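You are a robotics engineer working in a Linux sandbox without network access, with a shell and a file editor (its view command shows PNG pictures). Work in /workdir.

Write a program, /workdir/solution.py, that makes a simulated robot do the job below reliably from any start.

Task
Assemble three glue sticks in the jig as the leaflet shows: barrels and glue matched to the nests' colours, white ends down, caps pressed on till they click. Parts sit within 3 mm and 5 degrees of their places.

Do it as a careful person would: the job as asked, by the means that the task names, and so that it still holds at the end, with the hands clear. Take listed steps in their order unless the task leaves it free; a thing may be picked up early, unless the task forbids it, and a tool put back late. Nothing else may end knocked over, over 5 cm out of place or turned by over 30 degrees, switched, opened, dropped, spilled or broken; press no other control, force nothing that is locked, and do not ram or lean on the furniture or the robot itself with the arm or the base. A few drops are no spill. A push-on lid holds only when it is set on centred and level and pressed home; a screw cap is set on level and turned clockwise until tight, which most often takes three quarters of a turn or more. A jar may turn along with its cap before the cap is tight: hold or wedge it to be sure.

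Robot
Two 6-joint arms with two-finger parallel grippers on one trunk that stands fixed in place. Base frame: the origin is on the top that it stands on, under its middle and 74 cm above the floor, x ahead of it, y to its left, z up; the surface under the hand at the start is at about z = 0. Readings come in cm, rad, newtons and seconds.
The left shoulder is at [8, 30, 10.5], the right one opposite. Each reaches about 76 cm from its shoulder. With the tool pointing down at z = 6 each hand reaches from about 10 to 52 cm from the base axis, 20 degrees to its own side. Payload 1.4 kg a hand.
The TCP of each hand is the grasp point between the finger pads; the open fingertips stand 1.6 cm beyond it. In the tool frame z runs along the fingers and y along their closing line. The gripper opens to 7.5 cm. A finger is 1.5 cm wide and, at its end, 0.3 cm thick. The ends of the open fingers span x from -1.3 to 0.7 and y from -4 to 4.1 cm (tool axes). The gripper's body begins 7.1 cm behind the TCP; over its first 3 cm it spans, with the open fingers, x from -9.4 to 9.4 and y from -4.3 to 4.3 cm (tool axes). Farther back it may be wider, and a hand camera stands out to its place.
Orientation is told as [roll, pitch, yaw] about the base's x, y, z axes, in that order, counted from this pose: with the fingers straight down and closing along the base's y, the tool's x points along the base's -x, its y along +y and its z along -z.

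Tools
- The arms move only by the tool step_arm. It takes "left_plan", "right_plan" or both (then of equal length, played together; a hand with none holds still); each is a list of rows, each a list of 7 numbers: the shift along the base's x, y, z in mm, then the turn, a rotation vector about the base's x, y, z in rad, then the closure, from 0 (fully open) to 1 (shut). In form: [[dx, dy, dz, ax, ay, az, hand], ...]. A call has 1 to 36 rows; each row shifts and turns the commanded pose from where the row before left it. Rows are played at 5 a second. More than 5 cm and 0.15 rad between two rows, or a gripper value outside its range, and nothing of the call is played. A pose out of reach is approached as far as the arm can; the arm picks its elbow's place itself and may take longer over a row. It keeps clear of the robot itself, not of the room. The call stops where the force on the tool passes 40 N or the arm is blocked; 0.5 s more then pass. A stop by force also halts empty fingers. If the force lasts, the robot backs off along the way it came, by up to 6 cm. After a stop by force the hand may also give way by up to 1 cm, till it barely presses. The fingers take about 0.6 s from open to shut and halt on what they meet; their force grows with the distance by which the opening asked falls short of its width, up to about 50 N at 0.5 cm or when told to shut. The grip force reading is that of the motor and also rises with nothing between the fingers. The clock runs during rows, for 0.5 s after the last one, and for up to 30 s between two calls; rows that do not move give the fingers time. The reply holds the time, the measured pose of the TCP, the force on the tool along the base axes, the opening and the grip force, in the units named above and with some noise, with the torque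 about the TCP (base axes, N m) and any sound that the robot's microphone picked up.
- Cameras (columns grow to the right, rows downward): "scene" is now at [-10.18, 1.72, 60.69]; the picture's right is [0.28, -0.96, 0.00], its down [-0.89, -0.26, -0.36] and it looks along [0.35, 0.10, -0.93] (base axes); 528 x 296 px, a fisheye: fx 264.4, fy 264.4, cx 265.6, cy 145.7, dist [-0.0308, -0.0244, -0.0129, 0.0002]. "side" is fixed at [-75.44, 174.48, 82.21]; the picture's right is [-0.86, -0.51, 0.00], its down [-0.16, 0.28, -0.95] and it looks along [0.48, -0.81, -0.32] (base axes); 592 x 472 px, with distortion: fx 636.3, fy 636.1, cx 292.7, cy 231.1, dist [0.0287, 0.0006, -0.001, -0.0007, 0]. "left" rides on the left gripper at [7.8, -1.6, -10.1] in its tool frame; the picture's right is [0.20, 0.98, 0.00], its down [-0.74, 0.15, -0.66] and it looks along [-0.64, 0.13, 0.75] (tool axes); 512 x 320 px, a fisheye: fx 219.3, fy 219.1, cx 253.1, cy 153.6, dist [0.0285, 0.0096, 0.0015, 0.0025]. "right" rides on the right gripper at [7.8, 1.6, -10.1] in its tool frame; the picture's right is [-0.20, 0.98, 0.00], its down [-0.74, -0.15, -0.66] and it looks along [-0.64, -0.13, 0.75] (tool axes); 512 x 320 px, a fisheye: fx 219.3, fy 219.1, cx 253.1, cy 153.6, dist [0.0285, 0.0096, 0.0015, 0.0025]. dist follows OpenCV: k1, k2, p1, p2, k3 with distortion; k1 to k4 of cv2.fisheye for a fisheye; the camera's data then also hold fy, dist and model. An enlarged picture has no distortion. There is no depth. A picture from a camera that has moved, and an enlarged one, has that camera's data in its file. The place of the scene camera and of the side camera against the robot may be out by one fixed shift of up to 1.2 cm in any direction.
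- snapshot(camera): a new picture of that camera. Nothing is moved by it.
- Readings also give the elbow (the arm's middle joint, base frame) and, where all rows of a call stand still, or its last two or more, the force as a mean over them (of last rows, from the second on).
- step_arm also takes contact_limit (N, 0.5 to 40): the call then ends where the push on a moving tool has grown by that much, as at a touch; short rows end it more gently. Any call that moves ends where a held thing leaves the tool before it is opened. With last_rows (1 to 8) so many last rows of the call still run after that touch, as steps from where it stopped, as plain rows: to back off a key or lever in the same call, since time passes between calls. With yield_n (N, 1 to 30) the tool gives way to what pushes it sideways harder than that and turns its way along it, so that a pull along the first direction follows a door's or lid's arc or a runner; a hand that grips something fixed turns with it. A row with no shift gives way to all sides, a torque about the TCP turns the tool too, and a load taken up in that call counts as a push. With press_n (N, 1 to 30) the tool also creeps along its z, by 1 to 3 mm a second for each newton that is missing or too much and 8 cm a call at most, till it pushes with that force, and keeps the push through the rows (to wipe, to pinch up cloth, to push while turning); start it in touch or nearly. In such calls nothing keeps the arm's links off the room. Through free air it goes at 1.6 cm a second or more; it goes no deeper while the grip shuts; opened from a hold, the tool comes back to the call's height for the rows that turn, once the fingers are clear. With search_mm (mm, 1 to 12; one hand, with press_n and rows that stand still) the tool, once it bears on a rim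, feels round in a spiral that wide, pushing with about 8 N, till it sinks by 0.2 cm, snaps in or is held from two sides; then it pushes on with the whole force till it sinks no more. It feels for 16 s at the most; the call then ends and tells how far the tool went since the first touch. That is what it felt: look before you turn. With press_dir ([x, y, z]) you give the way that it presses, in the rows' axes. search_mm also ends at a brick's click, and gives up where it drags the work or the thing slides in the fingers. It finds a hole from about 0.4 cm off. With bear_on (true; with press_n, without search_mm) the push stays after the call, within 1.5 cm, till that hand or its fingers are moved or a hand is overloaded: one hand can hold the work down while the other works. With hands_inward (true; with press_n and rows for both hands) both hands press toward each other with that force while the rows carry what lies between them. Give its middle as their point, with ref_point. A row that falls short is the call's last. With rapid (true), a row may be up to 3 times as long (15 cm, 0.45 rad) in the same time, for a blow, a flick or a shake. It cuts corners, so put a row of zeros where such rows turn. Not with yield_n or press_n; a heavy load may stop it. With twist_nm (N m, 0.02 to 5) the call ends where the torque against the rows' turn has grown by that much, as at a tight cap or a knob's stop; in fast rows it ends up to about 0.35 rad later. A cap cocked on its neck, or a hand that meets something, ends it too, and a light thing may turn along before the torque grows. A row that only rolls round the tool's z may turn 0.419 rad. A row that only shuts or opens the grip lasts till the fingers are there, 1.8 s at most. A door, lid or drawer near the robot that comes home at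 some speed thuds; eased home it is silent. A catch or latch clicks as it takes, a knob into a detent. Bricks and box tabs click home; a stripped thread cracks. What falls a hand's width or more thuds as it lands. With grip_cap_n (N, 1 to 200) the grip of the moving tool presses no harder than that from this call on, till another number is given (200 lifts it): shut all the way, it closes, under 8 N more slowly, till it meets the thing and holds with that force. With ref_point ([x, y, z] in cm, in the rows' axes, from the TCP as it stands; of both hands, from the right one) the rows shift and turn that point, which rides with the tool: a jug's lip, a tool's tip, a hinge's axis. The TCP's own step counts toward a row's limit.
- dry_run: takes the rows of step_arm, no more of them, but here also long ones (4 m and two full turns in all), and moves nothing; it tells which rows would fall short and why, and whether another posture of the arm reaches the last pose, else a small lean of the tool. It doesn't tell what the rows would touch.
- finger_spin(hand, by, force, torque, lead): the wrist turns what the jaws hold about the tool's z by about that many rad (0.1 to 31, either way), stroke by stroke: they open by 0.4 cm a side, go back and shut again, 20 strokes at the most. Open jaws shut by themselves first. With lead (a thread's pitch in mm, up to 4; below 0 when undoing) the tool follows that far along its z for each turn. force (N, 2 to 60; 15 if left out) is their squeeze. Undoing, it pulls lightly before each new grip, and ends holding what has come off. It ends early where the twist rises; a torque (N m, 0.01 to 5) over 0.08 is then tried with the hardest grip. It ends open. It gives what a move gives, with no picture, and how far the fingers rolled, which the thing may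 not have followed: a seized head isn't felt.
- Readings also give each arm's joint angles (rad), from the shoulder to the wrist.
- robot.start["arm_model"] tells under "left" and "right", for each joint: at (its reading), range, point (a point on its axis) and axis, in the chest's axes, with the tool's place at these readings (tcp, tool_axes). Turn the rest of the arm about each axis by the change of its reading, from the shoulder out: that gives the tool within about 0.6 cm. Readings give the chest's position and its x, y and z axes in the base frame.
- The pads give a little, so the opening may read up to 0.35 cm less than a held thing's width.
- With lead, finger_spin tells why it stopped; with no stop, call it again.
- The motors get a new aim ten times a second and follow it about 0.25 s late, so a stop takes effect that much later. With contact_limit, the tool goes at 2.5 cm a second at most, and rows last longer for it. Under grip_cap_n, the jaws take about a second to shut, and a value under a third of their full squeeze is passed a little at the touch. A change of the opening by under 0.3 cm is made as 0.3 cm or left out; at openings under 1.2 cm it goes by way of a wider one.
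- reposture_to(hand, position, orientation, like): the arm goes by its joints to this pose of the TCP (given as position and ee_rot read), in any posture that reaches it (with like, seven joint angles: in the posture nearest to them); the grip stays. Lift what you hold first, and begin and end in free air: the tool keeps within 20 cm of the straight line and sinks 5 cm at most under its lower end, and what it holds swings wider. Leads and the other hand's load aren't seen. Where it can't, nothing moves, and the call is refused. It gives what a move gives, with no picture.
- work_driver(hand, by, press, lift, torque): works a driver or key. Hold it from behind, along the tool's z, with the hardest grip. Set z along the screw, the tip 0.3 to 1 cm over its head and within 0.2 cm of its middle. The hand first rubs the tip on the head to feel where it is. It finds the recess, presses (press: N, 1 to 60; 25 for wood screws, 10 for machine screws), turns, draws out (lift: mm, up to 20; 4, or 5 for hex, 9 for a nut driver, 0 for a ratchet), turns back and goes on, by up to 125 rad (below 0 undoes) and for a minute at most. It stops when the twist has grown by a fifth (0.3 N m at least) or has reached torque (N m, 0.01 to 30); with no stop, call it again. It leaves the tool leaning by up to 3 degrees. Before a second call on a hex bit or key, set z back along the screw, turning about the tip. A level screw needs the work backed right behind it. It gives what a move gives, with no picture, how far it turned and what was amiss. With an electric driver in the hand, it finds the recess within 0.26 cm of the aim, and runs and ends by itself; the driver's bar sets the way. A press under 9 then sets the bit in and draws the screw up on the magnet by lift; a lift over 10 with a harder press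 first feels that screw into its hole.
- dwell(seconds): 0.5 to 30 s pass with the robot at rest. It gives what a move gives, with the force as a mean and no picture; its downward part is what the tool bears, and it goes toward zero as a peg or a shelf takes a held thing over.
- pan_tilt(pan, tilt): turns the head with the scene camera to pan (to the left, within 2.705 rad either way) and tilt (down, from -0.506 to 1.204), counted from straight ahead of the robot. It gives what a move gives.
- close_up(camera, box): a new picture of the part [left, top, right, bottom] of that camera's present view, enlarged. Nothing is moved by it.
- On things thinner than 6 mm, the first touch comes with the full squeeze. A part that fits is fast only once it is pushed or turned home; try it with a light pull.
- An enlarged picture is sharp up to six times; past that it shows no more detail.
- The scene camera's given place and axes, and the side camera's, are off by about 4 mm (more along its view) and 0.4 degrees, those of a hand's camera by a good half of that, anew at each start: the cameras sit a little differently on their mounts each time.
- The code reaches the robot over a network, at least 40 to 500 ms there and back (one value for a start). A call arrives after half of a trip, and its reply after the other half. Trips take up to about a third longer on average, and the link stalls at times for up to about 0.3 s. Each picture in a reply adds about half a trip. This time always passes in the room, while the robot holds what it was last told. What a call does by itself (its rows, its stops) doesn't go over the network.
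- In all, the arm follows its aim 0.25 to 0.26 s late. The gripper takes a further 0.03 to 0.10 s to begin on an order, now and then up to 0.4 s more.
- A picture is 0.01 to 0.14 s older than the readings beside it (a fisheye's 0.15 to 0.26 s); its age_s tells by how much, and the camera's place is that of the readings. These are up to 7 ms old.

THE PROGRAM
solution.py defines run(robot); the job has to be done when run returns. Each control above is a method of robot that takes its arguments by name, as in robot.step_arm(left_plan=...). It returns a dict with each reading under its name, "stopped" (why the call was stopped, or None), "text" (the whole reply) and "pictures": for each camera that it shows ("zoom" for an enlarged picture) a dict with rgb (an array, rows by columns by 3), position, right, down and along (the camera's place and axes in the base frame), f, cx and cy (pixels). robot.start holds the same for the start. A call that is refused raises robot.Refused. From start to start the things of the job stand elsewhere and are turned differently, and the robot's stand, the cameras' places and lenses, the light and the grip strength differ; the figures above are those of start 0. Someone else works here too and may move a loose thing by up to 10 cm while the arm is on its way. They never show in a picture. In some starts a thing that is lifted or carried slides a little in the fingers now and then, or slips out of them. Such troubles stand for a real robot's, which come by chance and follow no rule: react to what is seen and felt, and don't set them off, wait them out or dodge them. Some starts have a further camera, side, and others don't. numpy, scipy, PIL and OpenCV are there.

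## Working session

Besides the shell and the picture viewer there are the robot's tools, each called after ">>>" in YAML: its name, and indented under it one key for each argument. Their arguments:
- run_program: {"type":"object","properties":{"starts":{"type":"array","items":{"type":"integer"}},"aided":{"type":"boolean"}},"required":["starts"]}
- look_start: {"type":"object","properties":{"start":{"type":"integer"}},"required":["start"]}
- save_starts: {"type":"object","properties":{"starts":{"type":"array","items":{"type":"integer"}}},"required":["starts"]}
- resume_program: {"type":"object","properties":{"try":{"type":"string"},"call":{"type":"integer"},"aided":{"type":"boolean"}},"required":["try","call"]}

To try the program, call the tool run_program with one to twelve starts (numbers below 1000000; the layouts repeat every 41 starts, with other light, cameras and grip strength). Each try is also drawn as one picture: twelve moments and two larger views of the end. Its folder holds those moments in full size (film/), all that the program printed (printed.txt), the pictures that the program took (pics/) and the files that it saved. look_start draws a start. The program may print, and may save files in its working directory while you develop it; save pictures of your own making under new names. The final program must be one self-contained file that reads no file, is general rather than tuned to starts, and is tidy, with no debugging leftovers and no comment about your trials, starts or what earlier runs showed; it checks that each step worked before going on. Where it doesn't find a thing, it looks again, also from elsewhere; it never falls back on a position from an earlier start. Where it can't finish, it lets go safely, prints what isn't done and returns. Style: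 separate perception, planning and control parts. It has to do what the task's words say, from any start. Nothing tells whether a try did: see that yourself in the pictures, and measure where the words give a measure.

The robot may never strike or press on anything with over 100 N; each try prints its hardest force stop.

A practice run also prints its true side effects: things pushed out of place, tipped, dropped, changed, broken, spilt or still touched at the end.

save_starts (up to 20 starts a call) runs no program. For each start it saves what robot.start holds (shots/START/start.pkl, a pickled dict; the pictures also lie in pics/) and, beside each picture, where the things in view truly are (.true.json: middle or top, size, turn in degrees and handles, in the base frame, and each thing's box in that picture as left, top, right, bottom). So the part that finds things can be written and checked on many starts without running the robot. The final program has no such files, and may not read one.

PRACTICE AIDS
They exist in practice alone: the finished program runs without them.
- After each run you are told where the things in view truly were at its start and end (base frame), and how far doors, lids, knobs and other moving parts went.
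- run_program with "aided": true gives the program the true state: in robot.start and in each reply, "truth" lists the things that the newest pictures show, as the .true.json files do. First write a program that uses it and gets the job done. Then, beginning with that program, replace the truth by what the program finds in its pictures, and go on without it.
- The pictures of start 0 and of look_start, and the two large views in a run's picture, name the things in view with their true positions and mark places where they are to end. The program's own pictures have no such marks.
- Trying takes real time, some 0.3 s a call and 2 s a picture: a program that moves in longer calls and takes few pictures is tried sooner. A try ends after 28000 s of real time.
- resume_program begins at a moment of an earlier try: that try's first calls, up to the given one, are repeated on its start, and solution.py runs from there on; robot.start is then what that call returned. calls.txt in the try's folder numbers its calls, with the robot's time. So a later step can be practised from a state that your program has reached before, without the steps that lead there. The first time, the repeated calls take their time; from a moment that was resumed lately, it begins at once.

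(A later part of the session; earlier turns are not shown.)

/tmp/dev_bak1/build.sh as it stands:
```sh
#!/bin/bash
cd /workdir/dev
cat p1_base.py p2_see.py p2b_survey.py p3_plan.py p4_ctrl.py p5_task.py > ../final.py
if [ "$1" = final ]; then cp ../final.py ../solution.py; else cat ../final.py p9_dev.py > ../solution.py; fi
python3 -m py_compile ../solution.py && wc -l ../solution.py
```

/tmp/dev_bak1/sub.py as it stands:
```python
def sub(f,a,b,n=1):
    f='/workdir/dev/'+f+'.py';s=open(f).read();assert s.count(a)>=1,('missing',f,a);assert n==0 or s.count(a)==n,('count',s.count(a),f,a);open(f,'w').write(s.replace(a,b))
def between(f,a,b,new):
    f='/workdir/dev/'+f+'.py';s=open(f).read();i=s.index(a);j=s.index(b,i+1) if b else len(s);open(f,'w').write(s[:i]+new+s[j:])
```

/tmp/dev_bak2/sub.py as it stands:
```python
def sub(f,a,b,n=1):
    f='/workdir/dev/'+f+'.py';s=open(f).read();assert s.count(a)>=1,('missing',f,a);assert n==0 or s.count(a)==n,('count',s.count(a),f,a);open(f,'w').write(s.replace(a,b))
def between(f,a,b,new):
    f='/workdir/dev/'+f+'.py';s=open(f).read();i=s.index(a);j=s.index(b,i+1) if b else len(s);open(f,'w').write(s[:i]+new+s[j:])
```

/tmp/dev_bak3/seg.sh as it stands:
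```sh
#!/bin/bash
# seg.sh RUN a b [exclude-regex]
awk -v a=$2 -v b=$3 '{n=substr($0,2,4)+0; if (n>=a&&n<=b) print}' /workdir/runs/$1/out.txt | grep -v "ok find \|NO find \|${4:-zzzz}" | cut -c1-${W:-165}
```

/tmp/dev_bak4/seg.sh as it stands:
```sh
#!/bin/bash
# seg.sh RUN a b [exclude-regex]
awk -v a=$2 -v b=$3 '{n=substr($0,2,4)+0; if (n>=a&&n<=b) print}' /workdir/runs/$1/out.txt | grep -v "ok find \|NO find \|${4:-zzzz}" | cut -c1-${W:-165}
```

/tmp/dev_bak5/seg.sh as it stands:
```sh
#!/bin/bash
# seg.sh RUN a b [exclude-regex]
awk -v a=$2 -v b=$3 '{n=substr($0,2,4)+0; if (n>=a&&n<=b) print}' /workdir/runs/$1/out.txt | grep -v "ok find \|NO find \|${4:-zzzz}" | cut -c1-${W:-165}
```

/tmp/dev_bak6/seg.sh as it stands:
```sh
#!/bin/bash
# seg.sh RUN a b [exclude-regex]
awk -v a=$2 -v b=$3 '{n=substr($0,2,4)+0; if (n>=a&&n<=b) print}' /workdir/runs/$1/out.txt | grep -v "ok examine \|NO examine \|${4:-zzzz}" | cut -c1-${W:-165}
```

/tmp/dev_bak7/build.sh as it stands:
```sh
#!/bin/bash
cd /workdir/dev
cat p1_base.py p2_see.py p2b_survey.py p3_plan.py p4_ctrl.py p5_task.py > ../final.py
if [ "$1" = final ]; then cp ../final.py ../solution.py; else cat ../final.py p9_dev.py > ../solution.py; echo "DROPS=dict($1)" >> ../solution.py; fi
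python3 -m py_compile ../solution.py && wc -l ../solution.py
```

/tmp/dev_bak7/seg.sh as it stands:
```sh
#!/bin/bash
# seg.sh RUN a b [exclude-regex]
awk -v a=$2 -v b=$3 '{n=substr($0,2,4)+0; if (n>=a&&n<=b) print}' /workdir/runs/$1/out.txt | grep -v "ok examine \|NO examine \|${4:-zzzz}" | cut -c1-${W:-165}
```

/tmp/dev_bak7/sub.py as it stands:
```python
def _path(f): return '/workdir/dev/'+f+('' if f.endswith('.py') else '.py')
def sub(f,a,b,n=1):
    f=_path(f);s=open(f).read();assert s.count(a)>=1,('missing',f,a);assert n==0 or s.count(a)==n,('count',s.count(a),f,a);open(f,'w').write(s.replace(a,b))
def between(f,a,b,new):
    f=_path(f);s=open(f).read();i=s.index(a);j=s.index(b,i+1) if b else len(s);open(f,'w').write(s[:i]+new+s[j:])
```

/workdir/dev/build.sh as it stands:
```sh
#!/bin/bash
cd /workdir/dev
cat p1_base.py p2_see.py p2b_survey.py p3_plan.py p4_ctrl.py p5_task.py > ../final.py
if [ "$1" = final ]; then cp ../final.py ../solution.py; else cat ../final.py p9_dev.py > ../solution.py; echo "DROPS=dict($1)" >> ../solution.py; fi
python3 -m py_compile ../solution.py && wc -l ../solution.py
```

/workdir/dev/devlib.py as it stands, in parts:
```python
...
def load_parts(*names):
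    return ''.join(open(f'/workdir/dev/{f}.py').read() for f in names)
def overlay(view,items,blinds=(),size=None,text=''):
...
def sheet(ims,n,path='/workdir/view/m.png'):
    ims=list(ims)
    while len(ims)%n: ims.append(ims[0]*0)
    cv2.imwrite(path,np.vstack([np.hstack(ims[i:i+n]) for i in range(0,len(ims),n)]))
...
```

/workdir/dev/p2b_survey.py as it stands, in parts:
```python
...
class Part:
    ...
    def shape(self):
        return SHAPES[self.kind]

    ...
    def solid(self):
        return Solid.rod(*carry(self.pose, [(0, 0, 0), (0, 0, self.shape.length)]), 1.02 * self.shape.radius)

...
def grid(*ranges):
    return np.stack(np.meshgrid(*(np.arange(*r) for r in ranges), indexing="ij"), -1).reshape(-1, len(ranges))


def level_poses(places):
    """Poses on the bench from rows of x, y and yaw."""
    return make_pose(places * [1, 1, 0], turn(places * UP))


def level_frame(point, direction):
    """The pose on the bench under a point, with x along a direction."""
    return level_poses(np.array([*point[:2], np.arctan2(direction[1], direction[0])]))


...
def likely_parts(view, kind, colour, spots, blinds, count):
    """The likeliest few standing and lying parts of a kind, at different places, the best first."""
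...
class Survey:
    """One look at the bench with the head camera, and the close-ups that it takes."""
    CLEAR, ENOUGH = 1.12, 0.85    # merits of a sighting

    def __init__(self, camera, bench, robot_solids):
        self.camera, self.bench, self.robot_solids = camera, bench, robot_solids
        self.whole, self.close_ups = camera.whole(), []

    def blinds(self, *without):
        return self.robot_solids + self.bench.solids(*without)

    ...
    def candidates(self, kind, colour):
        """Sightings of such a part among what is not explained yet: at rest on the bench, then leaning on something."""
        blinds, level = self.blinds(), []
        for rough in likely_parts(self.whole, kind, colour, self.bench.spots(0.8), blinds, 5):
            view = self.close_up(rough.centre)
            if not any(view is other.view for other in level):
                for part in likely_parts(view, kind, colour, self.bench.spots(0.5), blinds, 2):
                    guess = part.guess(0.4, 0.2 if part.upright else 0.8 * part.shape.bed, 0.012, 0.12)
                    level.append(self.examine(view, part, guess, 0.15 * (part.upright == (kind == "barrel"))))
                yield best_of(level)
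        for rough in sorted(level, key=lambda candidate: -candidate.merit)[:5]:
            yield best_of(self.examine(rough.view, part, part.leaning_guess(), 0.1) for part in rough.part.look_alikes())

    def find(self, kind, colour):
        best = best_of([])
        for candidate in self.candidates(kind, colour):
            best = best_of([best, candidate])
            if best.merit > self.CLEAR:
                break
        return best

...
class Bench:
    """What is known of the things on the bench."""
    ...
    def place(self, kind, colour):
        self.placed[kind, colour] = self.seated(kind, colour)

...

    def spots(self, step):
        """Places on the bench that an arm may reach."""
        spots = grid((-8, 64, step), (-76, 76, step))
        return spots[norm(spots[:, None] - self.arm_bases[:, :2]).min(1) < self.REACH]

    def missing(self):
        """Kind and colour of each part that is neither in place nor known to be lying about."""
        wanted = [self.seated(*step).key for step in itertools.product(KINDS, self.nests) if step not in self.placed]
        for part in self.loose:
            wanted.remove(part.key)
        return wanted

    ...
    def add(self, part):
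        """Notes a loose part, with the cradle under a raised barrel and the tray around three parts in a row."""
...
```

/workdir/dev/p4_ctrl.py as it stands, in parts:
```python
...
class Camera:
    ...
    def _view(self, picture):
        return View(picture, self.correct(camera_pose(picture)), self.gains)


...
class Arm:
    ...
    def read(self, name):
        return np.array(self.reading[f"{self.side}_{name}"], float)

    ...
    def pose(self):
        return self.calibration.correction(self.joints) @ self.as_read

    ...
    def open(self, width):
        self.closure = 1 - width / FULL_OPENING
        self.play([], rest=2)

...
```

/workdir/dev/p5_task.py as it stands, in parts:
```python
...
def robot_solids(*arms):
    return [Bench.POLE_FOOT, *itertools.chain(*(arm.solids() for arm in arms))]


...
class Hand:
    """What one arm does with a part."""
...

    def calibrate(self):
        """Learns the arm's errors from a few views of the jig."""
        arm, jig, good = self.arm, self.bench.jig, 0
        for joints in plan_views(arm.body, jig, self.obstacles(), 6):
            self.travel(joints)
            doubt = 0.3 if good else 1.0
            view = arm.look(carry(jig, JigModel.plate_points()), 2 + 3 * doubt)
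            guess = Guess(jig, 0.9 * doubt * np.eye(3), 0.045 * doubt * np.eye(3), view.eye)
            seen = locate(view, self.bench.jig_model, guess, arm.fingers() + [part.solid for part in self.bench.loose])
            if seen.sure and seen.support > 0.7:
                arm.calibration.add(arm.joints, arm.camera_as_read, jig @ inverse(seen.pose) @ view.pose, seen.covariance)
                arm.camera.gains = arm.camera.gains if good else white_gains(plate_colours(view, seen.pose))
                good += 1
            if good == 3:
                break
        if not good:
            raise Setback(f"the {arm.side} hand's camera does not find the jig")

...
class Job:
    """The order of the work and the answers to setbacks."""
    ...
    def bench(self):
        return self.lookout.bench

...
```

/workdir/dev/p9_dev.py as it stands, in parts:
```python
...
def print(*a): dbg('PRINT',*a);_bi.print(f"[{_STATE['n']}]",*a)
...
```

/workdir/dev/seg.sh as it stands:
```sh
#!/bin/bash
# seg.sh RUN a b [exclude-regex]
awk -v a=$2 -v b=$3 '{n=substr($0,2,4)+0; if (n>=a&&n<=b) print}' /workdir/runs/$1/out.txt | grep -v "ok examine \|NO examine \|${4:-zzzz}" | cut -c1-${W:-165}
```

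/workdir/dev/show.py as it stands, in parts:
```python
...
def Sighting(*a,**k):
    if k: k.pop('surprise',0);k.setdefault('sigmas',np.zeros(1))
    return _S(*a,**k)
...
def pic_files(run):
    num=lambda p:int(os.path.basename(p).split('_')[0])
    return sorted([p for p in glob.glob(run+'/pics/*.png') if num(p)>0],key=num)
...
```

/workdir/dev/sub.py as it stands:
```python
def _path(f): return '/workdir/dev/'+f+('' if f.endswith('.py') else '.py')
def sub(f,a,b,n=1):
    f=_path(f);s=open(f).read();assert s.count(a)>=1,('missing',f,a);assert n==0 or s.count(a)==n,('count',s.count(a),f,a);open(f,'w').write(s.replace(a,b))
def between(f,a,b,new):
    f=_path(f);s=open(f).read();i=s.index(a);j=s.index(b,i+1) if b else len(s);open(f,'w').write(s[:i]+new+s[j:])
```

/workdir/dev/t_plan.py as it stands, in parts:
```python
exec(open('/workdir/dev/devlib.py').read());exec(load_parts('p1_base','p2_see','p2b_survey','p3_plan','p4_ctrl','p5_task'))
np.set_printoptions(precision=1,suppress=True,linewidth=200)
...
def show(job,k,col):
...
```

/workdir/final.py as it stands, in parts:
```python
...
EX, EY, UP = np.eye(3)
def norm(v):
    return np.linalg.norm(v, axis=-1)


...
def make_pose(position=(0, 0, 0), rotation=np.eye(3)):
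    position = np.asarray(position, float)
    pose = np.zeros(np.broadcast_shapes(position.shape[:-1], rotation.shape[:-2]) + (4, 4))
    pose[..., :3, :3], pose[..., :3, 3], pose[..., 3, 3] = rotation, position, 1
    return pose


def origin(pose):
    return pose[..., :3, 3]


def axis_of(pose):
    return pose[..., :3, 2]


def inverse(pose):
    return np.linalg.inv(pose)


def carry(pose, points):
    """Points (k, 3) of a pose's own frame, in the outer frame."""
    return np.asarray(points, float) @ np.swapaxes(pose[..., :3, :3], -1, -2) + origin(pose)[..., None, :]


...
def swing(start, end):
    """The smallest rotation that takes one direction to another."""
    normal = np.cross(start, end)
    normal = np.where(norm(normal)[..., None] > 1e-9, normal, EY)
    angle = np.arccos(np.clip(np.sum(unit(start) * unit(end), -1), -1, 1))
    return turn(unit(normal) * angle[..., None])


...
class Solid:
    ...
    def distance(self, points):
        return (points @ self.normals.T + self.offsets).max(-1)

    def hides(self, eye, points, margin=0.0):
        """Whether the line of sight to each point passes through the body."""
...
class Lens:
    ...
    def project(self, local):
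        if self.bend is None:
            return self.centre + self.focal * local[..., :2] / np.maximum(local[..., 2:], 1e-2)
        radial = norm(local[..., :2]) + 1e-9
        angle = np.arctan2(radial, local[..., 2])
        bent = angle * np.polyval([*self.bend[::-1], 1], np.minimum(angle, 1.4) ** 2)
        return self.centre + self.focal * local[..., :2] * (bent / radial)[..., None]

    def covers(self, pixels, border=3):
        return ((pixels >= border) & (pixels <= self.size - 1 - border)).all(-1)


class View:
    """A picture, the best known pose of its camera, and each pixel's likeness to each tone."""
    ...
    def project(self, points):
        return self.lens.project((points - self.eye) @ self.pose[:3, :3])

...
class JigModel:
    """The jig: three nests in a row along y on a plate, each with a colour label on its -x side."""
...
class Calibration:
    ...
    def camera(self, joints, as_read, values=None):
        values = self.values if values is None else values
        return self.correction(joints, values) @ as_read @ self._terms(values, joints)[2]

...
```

View /workdir/view/m.png

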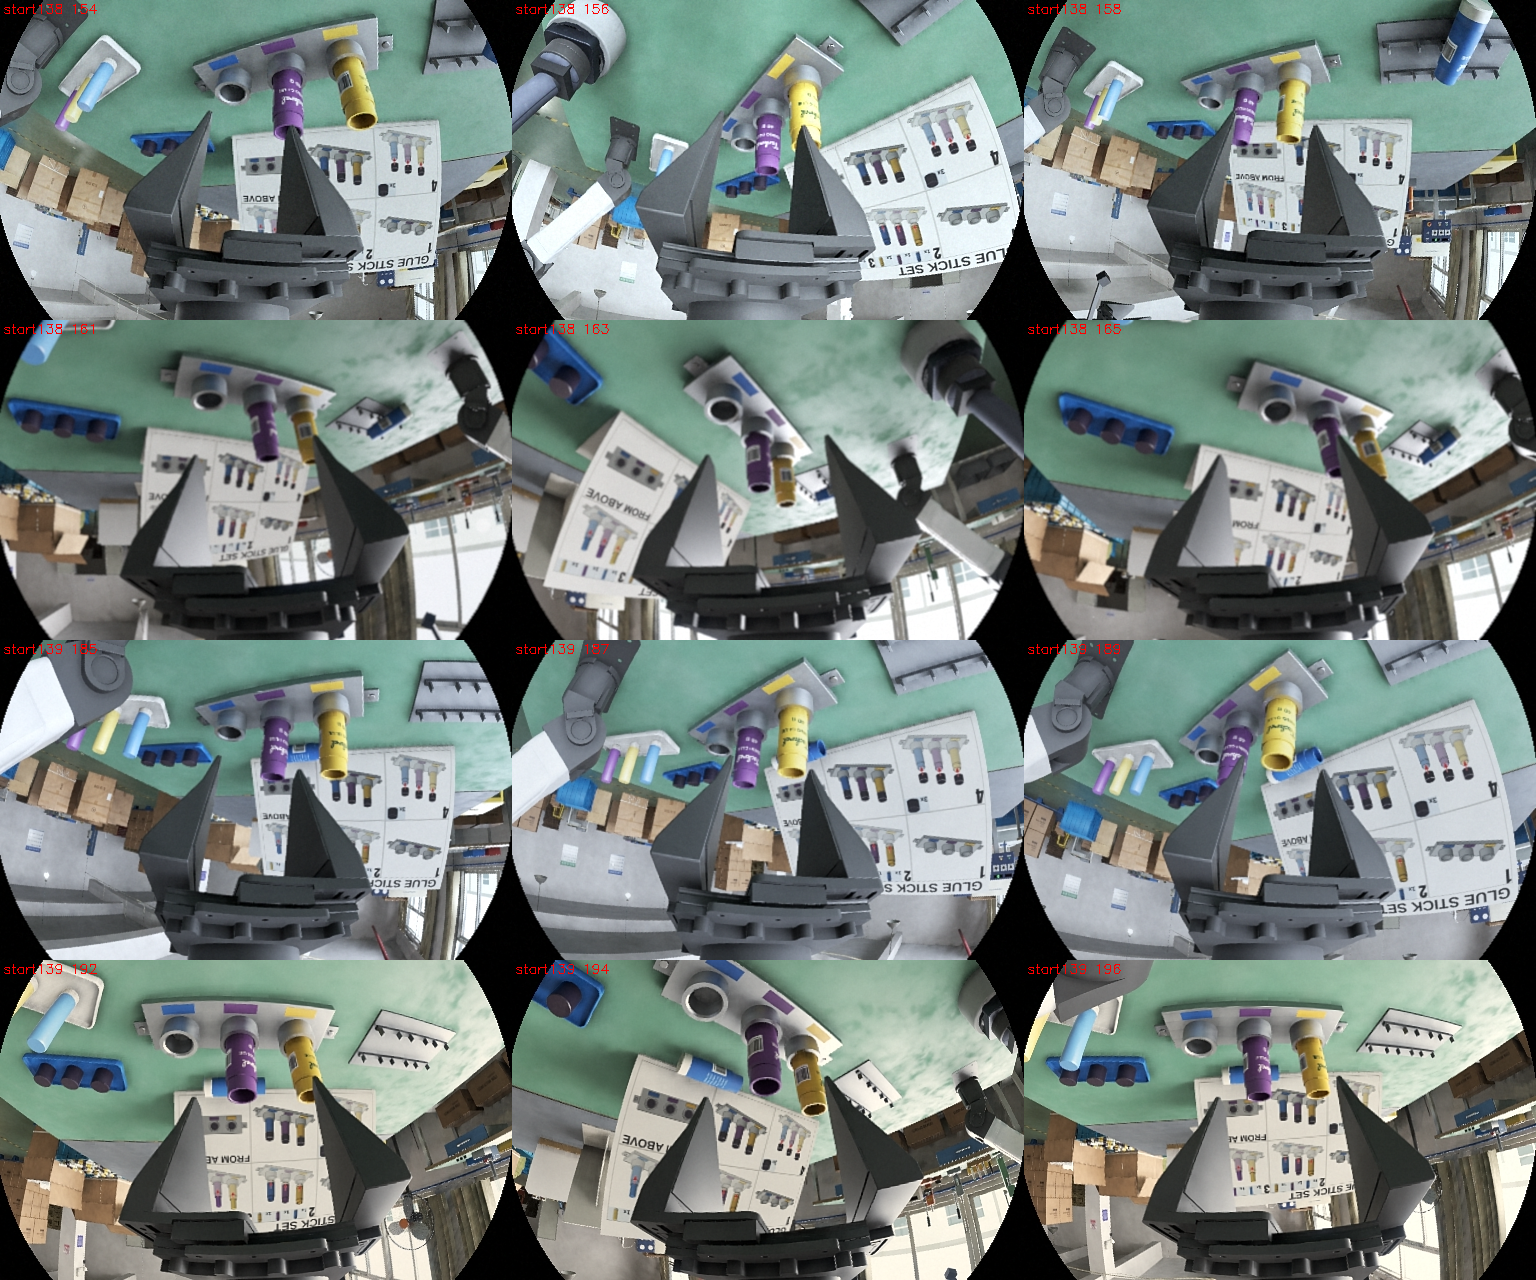

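```bash
cd /workdir; cat dev/replay.py | cut -c1-260; cat dev/t_replay.py | cut -c1-260; grep "\] search" runs/026_start137/out.txt | cut -c1-120
```

```text
# rebuilds the head's view of a logged survey: survey_at(run, n) -> job, view
exec(open('/workdir/dev/show.py').read().split("if __name__")[0]);exec(load_parts('p4_ctrl','p5_task'))
import re
class R: pass
def survey_at(g,n):
    run='/workdir/runs/'+g;L=pickle.load(open(run+'/log.pkl','rb'));r=R();r.start=L['start']
    for p in r.start['pictures'].values(): p['rgb']=np.full(p['rgb'].shape[:2]+(3,),128,'u1')
    job=Job(r);pics=[c for c in L['calls'] if c[4]];files=pic_files(run)
    k=max(k for k,c in enumerate(pics) if c[0]<=n and c[1]=='snapshot' and 'scene' in c[4]);c=pics[k]
    fj=[f for f in L['fits'] if f['who']=='find_jig'][-1];sp=fj['result']['pose'];jig=level_frame(origin(sp),sp[:3,0]);err=make_pose(origin(jig)-origin(sp))
    gains=[f for f in L['fits'] if f['who'] in('examine','find')][-1]['gains']
    mk=lambda k:View(dict(list(pics[k][4].values())[0],rgb=cv2.imread(files[k])[:,:,::-1].copy()),err@camera_pose(list(pics[k][4].values())[0]),gains)
    for a in job.arms.values():
        a.reading=[x for x in L['calls'] if x[0]<=c[0] and a.side+'_joint angles' in x[3]][-1][3]
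    job.lookout.bench=Bench(jig,JigModel(fj['key'][1]),[a.chain.points[0] for a in job.arms.values()])
    zooms=[]
    for j in range(k+1,len(pics)):
        if pics[j][1]!='close_up' or pics[j][2]['camera']!='scene': break
        zooms.append(mk(j))
    return job,mk(k),zooms,c,cv2.imread(files[k])[:,:,::-1].copy()
def mask(view,solids,z=1.2):
    im=np.ascontiguousarray(np.clip(view.image,0,255).astype(np.uint8)[:,:,::-1]);s=1056/im.shape[1];im=cv2.resize(im,None,fx=s,fy=s,interpolation=cv2.INTER_CUBIC)
    P=np.c_[grid((-8,64,1.),(-76,76,1.))];P=np.c_[P,np.full(len(P),z)];cov=view.lens.covers(view.project(P));hid=cov&~view.shows(P,solids)
    for p in (view.project(P[hid])+.5)*s: cv2.circle(im,(int(p[0]),int(p[1])),1,(0,0,255),-1)
    return im
if __name__=='__main__':
    ims=[]
    for a in sys.argv[1:]:
        g,n=a.split(':');job,v,z,c,raw=survey_at(g,int(n));print(c[0],c[3].get('head pan, tilt'));ims.append(mask(v,job.lookout.robot_solids()))
    sheet(ims,1)
# python3 dev/t_replay.py RUN:n:kind:colour ...
exec(open('/workdir/dev/replay.py').read().split("if __name__")[0].replace("exec(open('/workdir/dev/show.py').read().split(\"","") if 0 else open('/workdir/dev/replay.py').read().rsplit("if __name__",1)[0])
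class Cam:
    def __init__(s,v,z,raw): s.v,s.z,s.raw=v,z,raw
    def whole(s): return s.v
    def close_up(s,pose,pts,m):
        p=np.array(pts[0]);z=[v for v in s.z if v.lens.covers(v.project(p),90)]
        if z: return min(z,key=lambda v:norm(v.project(p)-264))
        v=s.v;f=1100.;loc=carry(inverse(v.pose),[p])[0];R=swing(UP,loc);g=np.stack(np.meshgrid(np.arange(528),np.arange(528)),-1)
        px=v.lens.project(np.concatenate([(g-264)/f,np.ones((528,528,1))],-1)@R.T);im=cv2.remap(s.raw,px.astype('f4'),None,cv2.INTER_CUBIC);print('   (synthetic zoom)')
        return View(dict(rgb=im,f=f,cx=264,cy=264),v.pose@make_pose(rotation=R),s.gains)
_loc=locate;ims=[]
def locate(v,m,g,b=(),thorough=True):
    S=_loc(v,m,g,b,thorough);c=origin(S.pose)+m.shape.length/2*axis_of(S.pose)
    if os.environ.get('V'): print(f'   fit {c} axis {axis_of(S.pose)} like {S.likeness:.2f} sup {S.support:.2f} n {S.count}')
    if S.sure: ims.append(overlay(v,[(m,S.pose,(0,0,255))],b,330,f'{S.merit:.2f}'))
    return S
for a in sys.argv[1:]:
    g,n,kind,colour=a.split(':');job,v,z,c,raw=survey_at(g,int(n));cam=Cam(v,z,raw);cam.gains=np.ones(3)
    L=pickle.load(open('/workdir/runs/'+g+'/log.pkl','rb'));cam.gains=[f for f in L['fits'] if f['who'] in('examine','find')][-1]['gains']
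    b=job.bench
    for t in c[3].get('truth',[]):
        k=t['name'].split()[-1]
        if k in SHAPES:
            for col in b.nests:
                if norm(b.seated(k,col).centre-t['centre'])<1: b.place(k,col)
        if k=='leaflet': yaw=np.radians(t['yaw']+90);b.leaflet=make_pose(np.array([*t['centre'][:2],0])-9.65*heading(yaw),turn(yaw*UP))
    sv=Survey(cam,job.bench,job.lookout.robot_solids());T=[t for t in c[3].get('truth',[]) if t['name'].endswith(kind) and t['name'].startswith(colour)]
    print(a,[(t['centre'],t['tilt'],t.get('yaw')) for t in T])
    print('  rough',[p.centre for p in likely_parts(v,kind,colour or None,job.bench.spots(.8),sv.blinds(),5)])
    cc=sv.find(kind,colour or None);m,p=cc.merit,cc.part;print('  ->',round(m,2),p and (p.centre,axis_of(p.pose)))
if ims: sheet(ims[:12],4)
[ 166   302] search left yellow core [15.  -6.2  4.7]; purple core [ 17.3 -11.8   4.7]; blue core [12.8 -0.7  4.7]; cap 
[ 177   330] search right yellow core [15.  -6.2  4.7]; purple core [ 17.3 -11.8   4.7]; blue core [12.8 -0.7  4.7]; cap
[ 428   696] search left cap [ 39.9 -17.6   1.7]; cap [ 36.5 -22.6   1.7]; cap [ 33.1 -27.5   1.7]
[ 436   709] search right cap [ 39.9 -17.6   1.7]; cap [ 36.5 -22.6   1.7]; cap [ 33.1 -27.5   1.7]; blue core [ 26.2 -1
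[ 577   895] search left 
[ 602   907] search right cap [ 39.1 -21.    1.7]
[ 646  1041] search left 
[ 660  1052] search right cap [ 39.4 -20.8   1.8]; cap [44.3 70.5  1.5]
```

```bash
cd /workdir; cat > dev/t_hand.py <<'E'
# python3 dev/t_hand.py RUN:n:kind:colour ...   replays a survey of any camera at snapshot n
exec(open('/workdir/dev/show.py').read().split("if __name__")[0]);exec(load_parts('p4_ctrl','p5_task'))
class R: pass
def rebuild_job(g,n):
    run='/workdir/runs/'+g;L=pickle.load(open(run+'/log.pkl','rb'));r=R();r.start=L['start'];C={c[0]:c for c in L['calls']}
    for p in r.start['pictures'].values(): p['rgb']=np.full(p['rgb'].shape[:2]+(3,),128,'u1')
    job=Job(r);fj=[f for f in L['fits'] if f['who']=='find_jig'][-1];sp=fj['result']['pose'];jig=level_frame(origin(sp),sp[:3,0]);job.head.error=make_pose(origin(jig)-origin(sp))
    b=job.lookout.bench=Bench(jig,JigModel(fj['key'][1]),[a.chain.points[0] for a in job.arms.values()])
    for f in L['fits']:
        c=C[f['pic'][0]];cam=c[2].get('camera');S=Sighting(**f['result'])
        (job.arms[cam].camera if cam in job.arms else job.head.camera).gains=f['gains']
        if f['who']=='calibrate' and S.sure and S.support>0.7:
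            a=job.arms[cam];a.reading=[x for x in L['calls'] if x[0]<=c[0] and a.side+'_joint angles' in x[3]][-1][3]
            a.calibration.add(a.joints,a.camera_as_read,jig@inverse(S.pose)@f['pose'],S.covariance)
    for a in job.arms.values(): a.reading=[x for x in L['calls'] if x[0]<=n and a.side+'_joint angles' in x[3]][-1][3]
    left,right=job.arms.values();job.hands={'left':Hand(left,right,b),'right':Hand(right,left,b)}
    for l in open(run+'/out.txt'):
        m=re.match(r'\[ *(\d+) +\d+\] (place (\w+) (\w+)|survey leaflet \[(.*?)\])',l)
        if m and int(m.group(1))<=n:
            if m.group(3): b.place(m.group(3),m.group(4))
            else: x,y,yaw=map(float,m.group(5).split());b.leaflet=level_poses(np.array([x,y,np.radians(yaw)]))
    return job,L,run
import re
class Cam:
    def __init__(s,cam,pics,files,k):
        s.name=cam.name;s.gains=cam.gains;rd=lambda k:cv2.imread(files[k])[:,:,::-1].copy();mk=lambda k:cam._view(dict(list(pics[k][4].values())[0],rgb=rd(k)))
        s.raw=rd(k);s.v=mk(k);s.z=[]
        for j in range(k+1,len(pics)):
            if pics[j][1]!='close_up' or pics[j][0]!=pics[j-1][0]+1 or pics[j][2]['camera']!=cam.name: break
            s.z.append(mk(j))
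    def whole(s): return s.v
    def close_up(s,pose,pts,m):
        p=np.array(pts[0]);z=[v for v in s.z if v.lens.covers(v.project(p),90)]
        if z: return min(z,key=lambda v:norm(v.project(p)-264))
        v=s.v;loc=carry(inverse(v.pose),[p])[0];f=264/(m/norm(loc));R=swing(UP,loc);g=np.stack(np.meshgrid(np.arange(528),np.arange(528)),-1)
        px=v.lens.project(np.concatenate([(g-264)/f,np.ones((528,528,1))],-1)@R.T);im=cv2.remap(s.raw,px.astype('f4'),None,cv2.INTER_CUBIC);print('   (synthetic zoom)')
        return View(dict(rgb=im,f=f,cx=264,cy=264),v.pose@make_pose(rotation=R),s.gains)
_loc=locate;ims=[]
def locate(v,m,g,b=(),thorough=True):
    S=_loc(v,m,g,b,thorough);c=origin(S.pose)+m.shape.length/2*axis_of(S.pose)
    if os.environ.get('V'): print(f'   fit {c} axis {axis_of(S.pose)} like {S.likeness:.2f} sup {S.support:.2f} n {S.count}')
    if S.sure or os.environ.get('ALL'): ims.append(overlay(v,[(m,S.pose,(0,0,255))],b,330,f'{S.merit:.2f}'))
    return S
def survey_of(g,n):
    job,L,run=rebuild_job(g,n);pics=[c for c in L['calls'] if c[4]];k=max(k for k,c in enumerate(pics) if c[0]<=n and c[1]=='snapshot');c=pics[k];name=c[2]['camera']
    cam=Cam(job.arms[name].camera if name in job.arms else job.head.camera,pics,pic_files(run),k)
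    return job,Survey(cam,job.bench,robot_solids(*job.arms.values())),c
if __name__=='__main__':
  for a in sys.argv[1:]:
    g,n,kind,colour=a.split(':');job,sv,c=survey_of(g,int(n));T=[t for t in c[3].get('truth',[]) if t['name'].endswith(kind) and t['name'].startswith(colour)]
    print(a,[(t['centre'],t['tilt'],t.get('yaw')) for t in T])
    for t in T[:1]: print('  hidden by',[i for i,s in enumerate(sv.blinds()) if s.hides(sv.whole.eye,np.array([t['centre']]),0.08)[0]],'eye',sv.whole.eye)
    print('  rough',[p.centre for p in likely_parts(sv.whole,kind,colour or None,job.bench.spots(.8),sv.blinds(),5)])
    cc=sv.find(kind,colour or None);m,p=cc.merit,cc.part;print('  ->',round(m,2),p and (p.centre,axis_of(p.pose)))
  if ims: sheet(ims[:12],4)
E
python3 dev/t_hand.py 026_start138:158:barrel:blue 026_start138:161:barrel:blue 026_start139:194:barrel:blue 026_start139:189:barrel:blue
```

```text
026_start138:158:barrel:blue [([24.4, 29.2, 2.5], 80, -119.0)]
  hidden by [10] eye [ 4.88 18.53 21.51]
  rough []
  -> 0 None
026_start138:161:barrel:blue [([24.4, 29.2, 2.5], 80, -119.0)]
  hidden by [20] eye [  5.13 -12.78  21.66]
  rough []
  -> 0 None
026_start139:194:barrel:blue [([40.1, -20.1, 1.7], 90, -178.0)]
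  hidden by [20] eye [ 16.33 -31.75  23.83]
  rough []
  -> 0 None
026_start139:189:barrel:blue [([40.1, -20.1, 1.7], 90, -178.0)]
  hidden by [10, 26] eye [16.31 -1.2  23.89]
  rough []
  -> 0 None
```

```bash
cd /workdir; python3 - <<'E'
exec(open('/workdir/dev/sub.py').read())
sub('p2b_survey','''        self.camera, self.bench, self.robot_solids = camera, bench, robot_solids
        self.whole, self.close_ups = camera.whole(), []
''','''        self.camera, self.bench, self.whole, self.close_ups = camera, bench, camera.whole(), []
        self.robot_solids = [solid for solid in robot_solids if solid.distance(self.whole.eye) > 0.5]
''')
sub('p2b_survey','"""One look at the bench with the head camera, and the close-ups that it takes."""','"""One look at the bench with any of the robot\'s cameras, and the close-ups that it takes."""')
E
python3 dev/t_hand.py 026_start138:154:barrel:blue 026_start138:158:barrel:blue 026_start138:161:barrel:blue 026_start139:194:barrel:blue 026_start139:189:barrel:blue 026_start139:192:barrel:blue;  W=150 dev/seg.sh 026_start139 300 330 "settle\|ok measure_grip\|ok find_mouth\|end open\|ok sight\|line_up\|survey leaflet"; python3 - <<'E'
import pickle
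for g,a,b in (('026_start138',255,273),('026_start139',305,326)):
    L=pickle.load(open(f'/workdir/runs/{g}/log.pkl','rb'));print([(c[0],c[2]['camera']) for c in L['calls'] if a<=c[0]<=b and c[1]=='snapshot'])
E
```

```text
026_start138:154:barrel:blue [([24.4, 29.2, 2.5], 80, -119.0)]
  hidden by [] eye [ 9.76  5.75 23.95]
  rough [array([ 16.8 , -23.2 ,   2.25]), array([ 18.4 , -30.4 ,   2.25]), array([ 35.2 , -29.6 ,   2.25]), array([ 16.8, -21.6,   5.5]), array([ 16.8, -24.8,   5.5]), array([ 17.6 , -26.4 ,   2.25]), array([ 17.6, -28. ,   5.5]), array([ 36.8 , -32.8 ,   2.25]), array([ 18.4, -30.4,   5.5]), array([44.8,  3.2,  5.5])]
   (synthetic zoom)
   (synthetic zoom)
   (synthetic zoom)
  -> 0.84 (array([ 35.55, -29.46,   2.26]), array([-0.3 , -0.96, -0.  ]))
026_start138:158:barrel:blue [([24.4, 29.2, 2.5], 80, -119.0)]
  hidden by [] eye [ 4.88 18.53 21.51]
  rough [array([ 17.6, -26.4,   5.5]), array([ 20.8 , -36.  ,   2.25]), array([ 21.6 , -39.2 ,   2.25]), array([ 16.8 , -21.6 ,   2.25]), array([ 17.6 , -24.  ,   2.25]), array([25.6 , 31.2 ,  2.25]), array([ 18.4, -28.8,   5.5]), array([ 16.8, -21.6,   5.5]), array([ 19.2, -31.2,   5.5]), array([ 16. , -19.2,   5.5])]
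   (synthetic zoom)
   (synthetic zoom)
  -> 1.09 (array([23.95, 29.92,  2.71]), array([ 0.96, -0.22,  0.14]))
026_start138:161:barrel:blue [([24.4, 29.2, 2.5], 80, -119.0)]
  hidden by [] eye [  5.13 -12.78  21.66]
  rough [array([26.4 , 30.4 ,  2.25]), array([26.4 , 26.4 ,  2.25]), array([ 20.  , -25.6 ,   2.25]), array([22.4 , 29.6 ,  2.25]), array([28.8 , 31.2 ,  2.25]), array([20.8, 25.6,  5.5]), array([19.2, 21.6,  5.5]), array([25.6, 25.6,  5.5]), array([18.4, 19.2,  5.5]), array([ 56. , -50.4,   5.5])]
   (synthetic zoom)
   (synthetic zoom)
   (synthetic zoom)
  -> 0.36 (array([25.99, 30.15,  1.98]), array([-1.  , -0.09,  0.01]))
026_start139:194:barrel:blue [([40.1, -20.1, 1.7], 90, -178.0)]
  hidden by [] eye [ 16.33 -31.75  23.83]
  rough [array([ 40.  , -20.8 ,   2.25]), array([ 40.  , -17.6 ,   2.25]), array([ 34.4 , -40.  ,   2.25]), array([ 40.  , -14.4 ,   2.25]), array([ 34.4 , -44.  ,   2.25]), array([ 24.8, -28. ,   5.5]), array([ 35.2, -44.8,   5.5]), array([ 36. , -18.4,   5.5]), array([ 37.6, -40.8,   5.5]), array([ 35.2, -40. ,   5.5])]
   (synthetic zoom)
   (synthetic zoom)
   (synthetic zoom)
  -> 1.05 (array([ 40.54, -20.37,   1.78]), array([ 0.01,  1.  , -0.03]))
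026_start139:189:barrel:blue [([40.1, -20.1, 1.7], 90, -178.0)]
  hidden by [25] eye [16.31 -1.2  23.89]
  rough [array([ 22.4 , -41.6 ,   2.25]), array([ 21.6, -39.2,   5.5]), array([ 39.2 , -18.4 ,   2.25]), array([ 21.6 , -44.  ,   2.25]), array([ 36.8 , -16.  ,   2.25]), array([ 41.6 , -19.2 ,   2.25]), array([ 21.6, -42.4,   5.5]), array([ 22.4, -48. ,   5.5]), array([ 23.2, -52. ,   5.5]), array([ 20.8, -36.8,   5.5])]
   (synthetic zoom)
   (synthetic zoom)
  -> 0.46 (array([ 40.12, -20.03,   1.61]), array([-0.03,  1.  ,  0.01]))
026_start139:192:barrel:blue [([40.1, -20.1, 1.7], 90, -178.0)]
  hidden by [24] eye [  9.93 -22.05  23.82]
  rough [array([ 22.4 , -42.4 ,   2.25]), array([ 22.4, -42.4,   5.5]), array([ 38.4 , -22.4 ,   2.25]), array([ 24.  , -45.6 ,   2.25]), array([ 40.  , -16.  ,   2.25]), array([ 35.2, -22.4,   5.5]), array([ 20. , -40. ,   5.5]), array([ 37.6 , -16.8 ,   2.25]), array([ 25.6, -48. ,   5.5]), array([ 24. , -44.8,   5.5])]
   (synthetic zoom)
   (synthetic zoom)
  -> 0.37 (array([ 22.59, -42.31,   3.67]), array([ 0.41, -0.87,  0.28]))
[ 301   548]   ok seen_in_seat core yellow like 0.54 sup 0.96 n 52 d [ 0.04 -0.03  0.06] 0.3deg centre [ 28.55 -12.78   8.13] tilt 0.3 true [28.0, -12
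[ 302   552] place core yellow
[ 318   579] search left blue core [ 21.7 -41.9   4.7]; cap [ 34.9 -55.6   1.7]; cap [ 37.7 -44.    1.7]
[ 325   595] search right blue core [ 21.7 -41.9   4.7]; cap [ 34.9 -55.6   1.7]; cap [ 37.7 -44.    1.7]
[ 326   599] choose_transfer raised no core is found for the purple stick
[ 326   599] PRINT Setback: no core is found for the purple stick
[ 328   599]   NO seen_in_seat core purple like 0.41 sup 0.44 n 22 d [-0.02 -0.01 -0.12] 0.1deg centre [ 28.42 -20.4    7.68] tilt 0.1 true [23.0, -52
[ 328   599] check_seat core purple
[(255, 'scene'), (257, 'scene'), (262, 'left'), (264, 'left'), (266, 'left'), (269, 'right'), (271, 'right'), (273, 'right')]
[(307, 'scene'), (309, 'scene'), (314, 'left'), (316, 'left'), (318, 'left'), (321, 'right'), (323, 'right'), (325, 'right')]
```

```bash
cd /workdir; python3 dev/t_hand.py 026_start138:{262,264,269,271}:core:purple 026_start138:{262,269}:core:yellow 026_start139:{314,321,323,325}:core:purple | grep -v "synthetic\|rough"; W=170 dev/seg.sh 026_start137 600 790 "settle\|ok measure_grip\|ok find_mouth\|end open\|survey leaflet\|NO seen_in"
```

```text
026_start138:262:core:purple [([33.7, -10.6, 1.2], 90, -11.0)]
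  hidden by [] eye [ 9.8   5.96 24.13]
  -> 1.15 (array([32.98, -9.65,  1.25]), array([0.16, 0.99, 0.04]))
026_start138:264:core:purple [([33.7, -10.6, 1.2], 90, -11.0)]
  hidden by [24] eye [14.61 22.53 23.74]
  -> 0.23 (array([24.79,  1.46,  1.38]), array([ 0.11, -0.99, -0.13]))
026_start138:269:core:purple [([33.7, -10.6, 1.2], 90, -11.0)]
  hidden by [] eye [ 9.06 -4.68 23.82]
  -> 1.07 (array([33.53, -9.82,  1.15]), array([ 0.2 ,  0.98, -0.01]))
026_start138:271:core:purple [([33.7, -10.6, 1.2], 90, -11.0)]
  hidden by [] eye [ 18.56 -16.81  23.89]
  -> 1.14 (array([ 33.3 , -10.13,   1.49]), array([ 0.22,  0.97, -0.05]))
026_start138:262:core:yellow [([21.1, -11.8, 4.4], 0, 124.0)]
  hidden by [] eye [ 9.8   5.96 24.13]
  -> 1.24 (array([ 20.65, -10.84,   4.46]), array([0., 0., 1.]))
026_start138:269:core:yellow [([21.1, -11.8, 4.4], 0, 124.0)]
  hidden by [] eye [ 9.06 -4.68 23.82]
  -> 1.19 (array([ 20.85, -11.02,   4.58]), array([-0.01,  0.  ,  1.  ]))
026_start139:314:core:purple [([23.0, -52.9, 1.2], 90, -36.0)]
  hidden by [12] eye [  5.53 -11.18  21.7 ]
  -> 0.71 (array([ 23.3 , -51.22,   1.77]), array([-0.34,  0.86,  0.37]))
026_start139:321:core:purple [([23.0, -52.9, 1.2], 90, -36.0)]
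  hidden by [] eye [  9.91 -21.81  23.59]
  -> 0.31 (array([ 22.58, -49.1 ,   2.32]), array([ 0.34, -0.9 , -0.29]))
026_start139:323:core:purple [([23.0, -52.9, 1.2], 90, -36.0)]
  hidden by [] eye [ 16.19 -31.69  23.97]
  -> 0.2 (array([ 25.11, -21.68,   2.8 ]), array([-0.05,  0.95,  0.31]))
026_start139:325:core:purple [([23.0, -52.9, 1.2], 90, -36.0)]
  hidden by [13] eye [  4.75 -22.4   21.59]
  -> 0.23 (array([ 24.89, -19.88,   2.51]), array([-0.48, -0.71,  0.51]))
[ 602   907] search right cap [ 39.1 -21.    1.7]
[ 603   952] choose_transfer cap [ 39.13 -21.03   1.68] right cost 2.1 stage (array([ 25.92, -18.76,   1.8 ]), array([-0.71,  0.71,  0.  ]), 0.25)
[ 606   987]   ok sight cap None like 0.75 sup 0.89 n 87 d [-0.59 -0.2  -0.05] 1.0deg centre [ 38.53 -21.25   1.63] tilt 179.1 true [37.9, -21.1, 1.9] 180
[ 608   988]   ok sight cap None like 0.75 sup 0.79 n 77 d [0.08 0.02 0.04] 0.3deg centre [ 38.61 -21.24   1.67] tilt 178.9 true [37.9, -21.1, 1.9] 180
[ 623  1004] lower cap insert short 1.17 off [0.42 0.13 1.17] F [ 0.4 -1.5 -0.1]
[ 625  1007] take raised the cap has slid to the fingertips
[ 625  1007] PRINT Setback: the cap has slid to the fingertips
[ 630  1012] check_seat cap purple
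[ 646  1041] search left 
[ 660  1052] search right cap [ 39.4 -20.8   1.8]; cap [44.3 70.5  1.5]
[ 664  1083]   NO sight cap None like 0.00 sup 0.23 n 14 d [-1.23 -0.87 -0.16] 0.1deg centre [43.08 69.62  1.31] tilt 13.7 true [28.0, 2.6, 11.5] 0
[ 664  1083] inspect raised the cap is not where it was
[ 664  1083] PRINT Setback: the cap is not where it was
[ 668  1092] check_seat cap purple
[ 673  1092] choose_transfer cap [ 35.44 -23.36   1.73] right cost 2.0 stage None
[ 676  1115]   ok sight cap None like 0.61 sup 0.63 n 62 d [-0.25 -0.24 -0.44] 1.1deg centre [ 35.2  -23.57   1.29] tilt 1.0 true [34.4, -23.7, 1.9] 0
[ 678  1116]   ok sight cap None like 0.56 sup 0.68 n 67 d [-0.12 -0.12  0.17] 1.0deg centre [ 35.11 -23.68   1.46] tilt 2.0 true [34.4, -23.7, 1.9] 0
[ 686  1126] take right cap cost 2.0 w 3.44 gamma 20 in_tool [ 0.78 -0.03  2.01]
[ 708  1148] line_up off [-0.02  0.03  0.5 ] tilt 0.1 shift [-0.02  0.06  0.26] in_tool [0.96 0.04 1.96]
[ 713  1153] lower cap insert short 0.08 off [-0.19  0.1   0.08] F [1.7 1.9 0.9]
[ 721  1159]    >> step_arm heard: snap
[ 723  1163] press True foot [28.54 10.55  9.96] Fmax 25.2 F [-2.1 -4.8 -3.6]
[ 726  1165]   ok seen_in_seat cap None like 0.33 sup 0.90 n 72 d [-0.15  0.17 -0.15] 0.6deg centre [28.63 10.52 11.6 ] tilt 0.6 true [27.9, 10.0, 11.5] 0
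[ 727  1170] place cap purple
[ 728  1170] choose_transfer cap [ 39.43 -20.79   1.75] right cost 2.6 stage (array([ 27.84, -10.74,   1.8 ]), array([0.71, 0.71, 0.  ]), 0.25)
[ 731  1207]   ok sight cap None like 0.88 sup 1.00 n 48 d [-0.72  0.01 -0.29] 0.1deg centre [ 38.71 -20.78   1.46] tilt 179.7 true [38.3, -20.9, 1.9] 180
[ 734  1209]   ok sight cap None like 0.89 sup 1.00 n 48 d [0.01 0.14 0.13] 0.1deg centre [ 38.72 -20.64   1.59] tilt 179.6 true [38.3, -20.9, 1.9] 180
[ 740  1216] take right cap cost 2.6 w 3.46 gamma 145 in_tool [ 0.66  0.01 -0.63]
[ 748  1227] lower cap set down short 0.85 off [0.24 0.24 0.85] F [-0.5  0.2  2.9]
[ 750  1229] set_down [ 27.84 -10.74   1.8 ] [0.71 0.71 0.  ]
[ 752  1233] choose_transfer cap [28.87 -9.72  1.8 ] left cost 5.4 stage None
[ 755  1266]   ok sight cap None like 0.84 sup 0.76 n 73 d [ 0.13 -0.96  0.47] 2.2deg centre [ 28.97 -10.65   2.23] tilt 91.6 true [28.1, -10.4, 1.8] 90
[ 757  1267]   ok sight cap None like 0.73 sup 0.75 n 72 d [ 0.04 -0.05  0.1 ] 0.0deg centre [ 29.02 -10.71   2.33] tilt 91.6 true [28.1, -10.4, 1.8] 90
[ 762  1274] take left cap cost 5.4 w 3.43 gamma 44 in_tool [-0.99  0.05  1.43]
[ 766  1284]   NO find_mouth filled barrel yellow like 0.29 sup 0.45 n 5 d [ 0.2  -0.31  0.01] 0.0deg centre [28.96 17.47  6.71] tilt 0.0 true [28.0, 17.5, 6.4] 0
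[ 769  1289]   NO find_mouth filled barrel yellow like 0.27 sup 0.43 n 6 d [ 0.29 -0.03 -0.01] 0.0deg centre [29.05 17.75  6.69] tilt 0.0 true [28.0, 17.5, 6.4] 0
[ 771  1294]   NO find_mouth filled barrel yellow like 0.08 sup 0.58 n 14 d [ 0.22 -0.58 -0.04] 0.0deg centre [28.98 17.2   6.66] tilt 0.0 true [28.0, 17.5, 6.4] 0
[ 772  1297] line_up raised the place for the cap is not seen
[ 772  1297] PRINT Setback: the place for the cap is not seen
[ 782  1315] lower cap set down short 1.32 off [-0.06 -0.09  1.32] F [ 2.2 -1.7  0.8]
[ 784  1317] set_down [ 28.02 -11.76   2.37] [ 0.69  0.73 -0.03]
[ 784  1317] check_seat cap yellow
[ 786  1324] choose_transfer cap [ 29.02 -10.71   2.33] left cost 5.8 stage None
[ 789  1353]   ok sight cap None like 0.98 sup 0.84 n 82 d [-0.35 -0.74 -0.1 ] 0.4deg centre [ 28.67 -11.45   2.23] tilt 91.5 true [27.9, -11.1, 1.8] 90
```

```bash
cd /workdir; python3 - <<'E'
exec(open('/workdir/dev/sub.py').read())
between('p2b_survey','    def spots(self, step):','    def missing(self):','''    def spots(self, step, eye):
        """Places on the bench that an arm may reach and that are not seen at too flat an angle."""
        spots = grid((-8, 64, step), (-76, 76, step))
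        in_reach = norm(spots[:, None] - self.arm_bases[:, :2]).min(1) < self.REACH
        return spots[in_reach & (norm(spots - eye[:2]) < 2.4 * eye[2])]

''')
sub('p2b_survey','self.bench.spots(0.8)','self.bench.spots(0.8, self.whole.eye)')
sub('p2b_survey','self.bench.spots(0.5)','self.bench.spots(0.5, view.eye)')
sub('t_hand','job.bench.spots(.8)','job.bench.spots(.8,sv.whole.eye)')
E
rm -rf runs/026_start13[89]/pics; df -h /workdir | tail -1; dev/build.sh
```

```text
/dev/vda        252G  2.5G   79G   3% /
2205 ../solution.py
```

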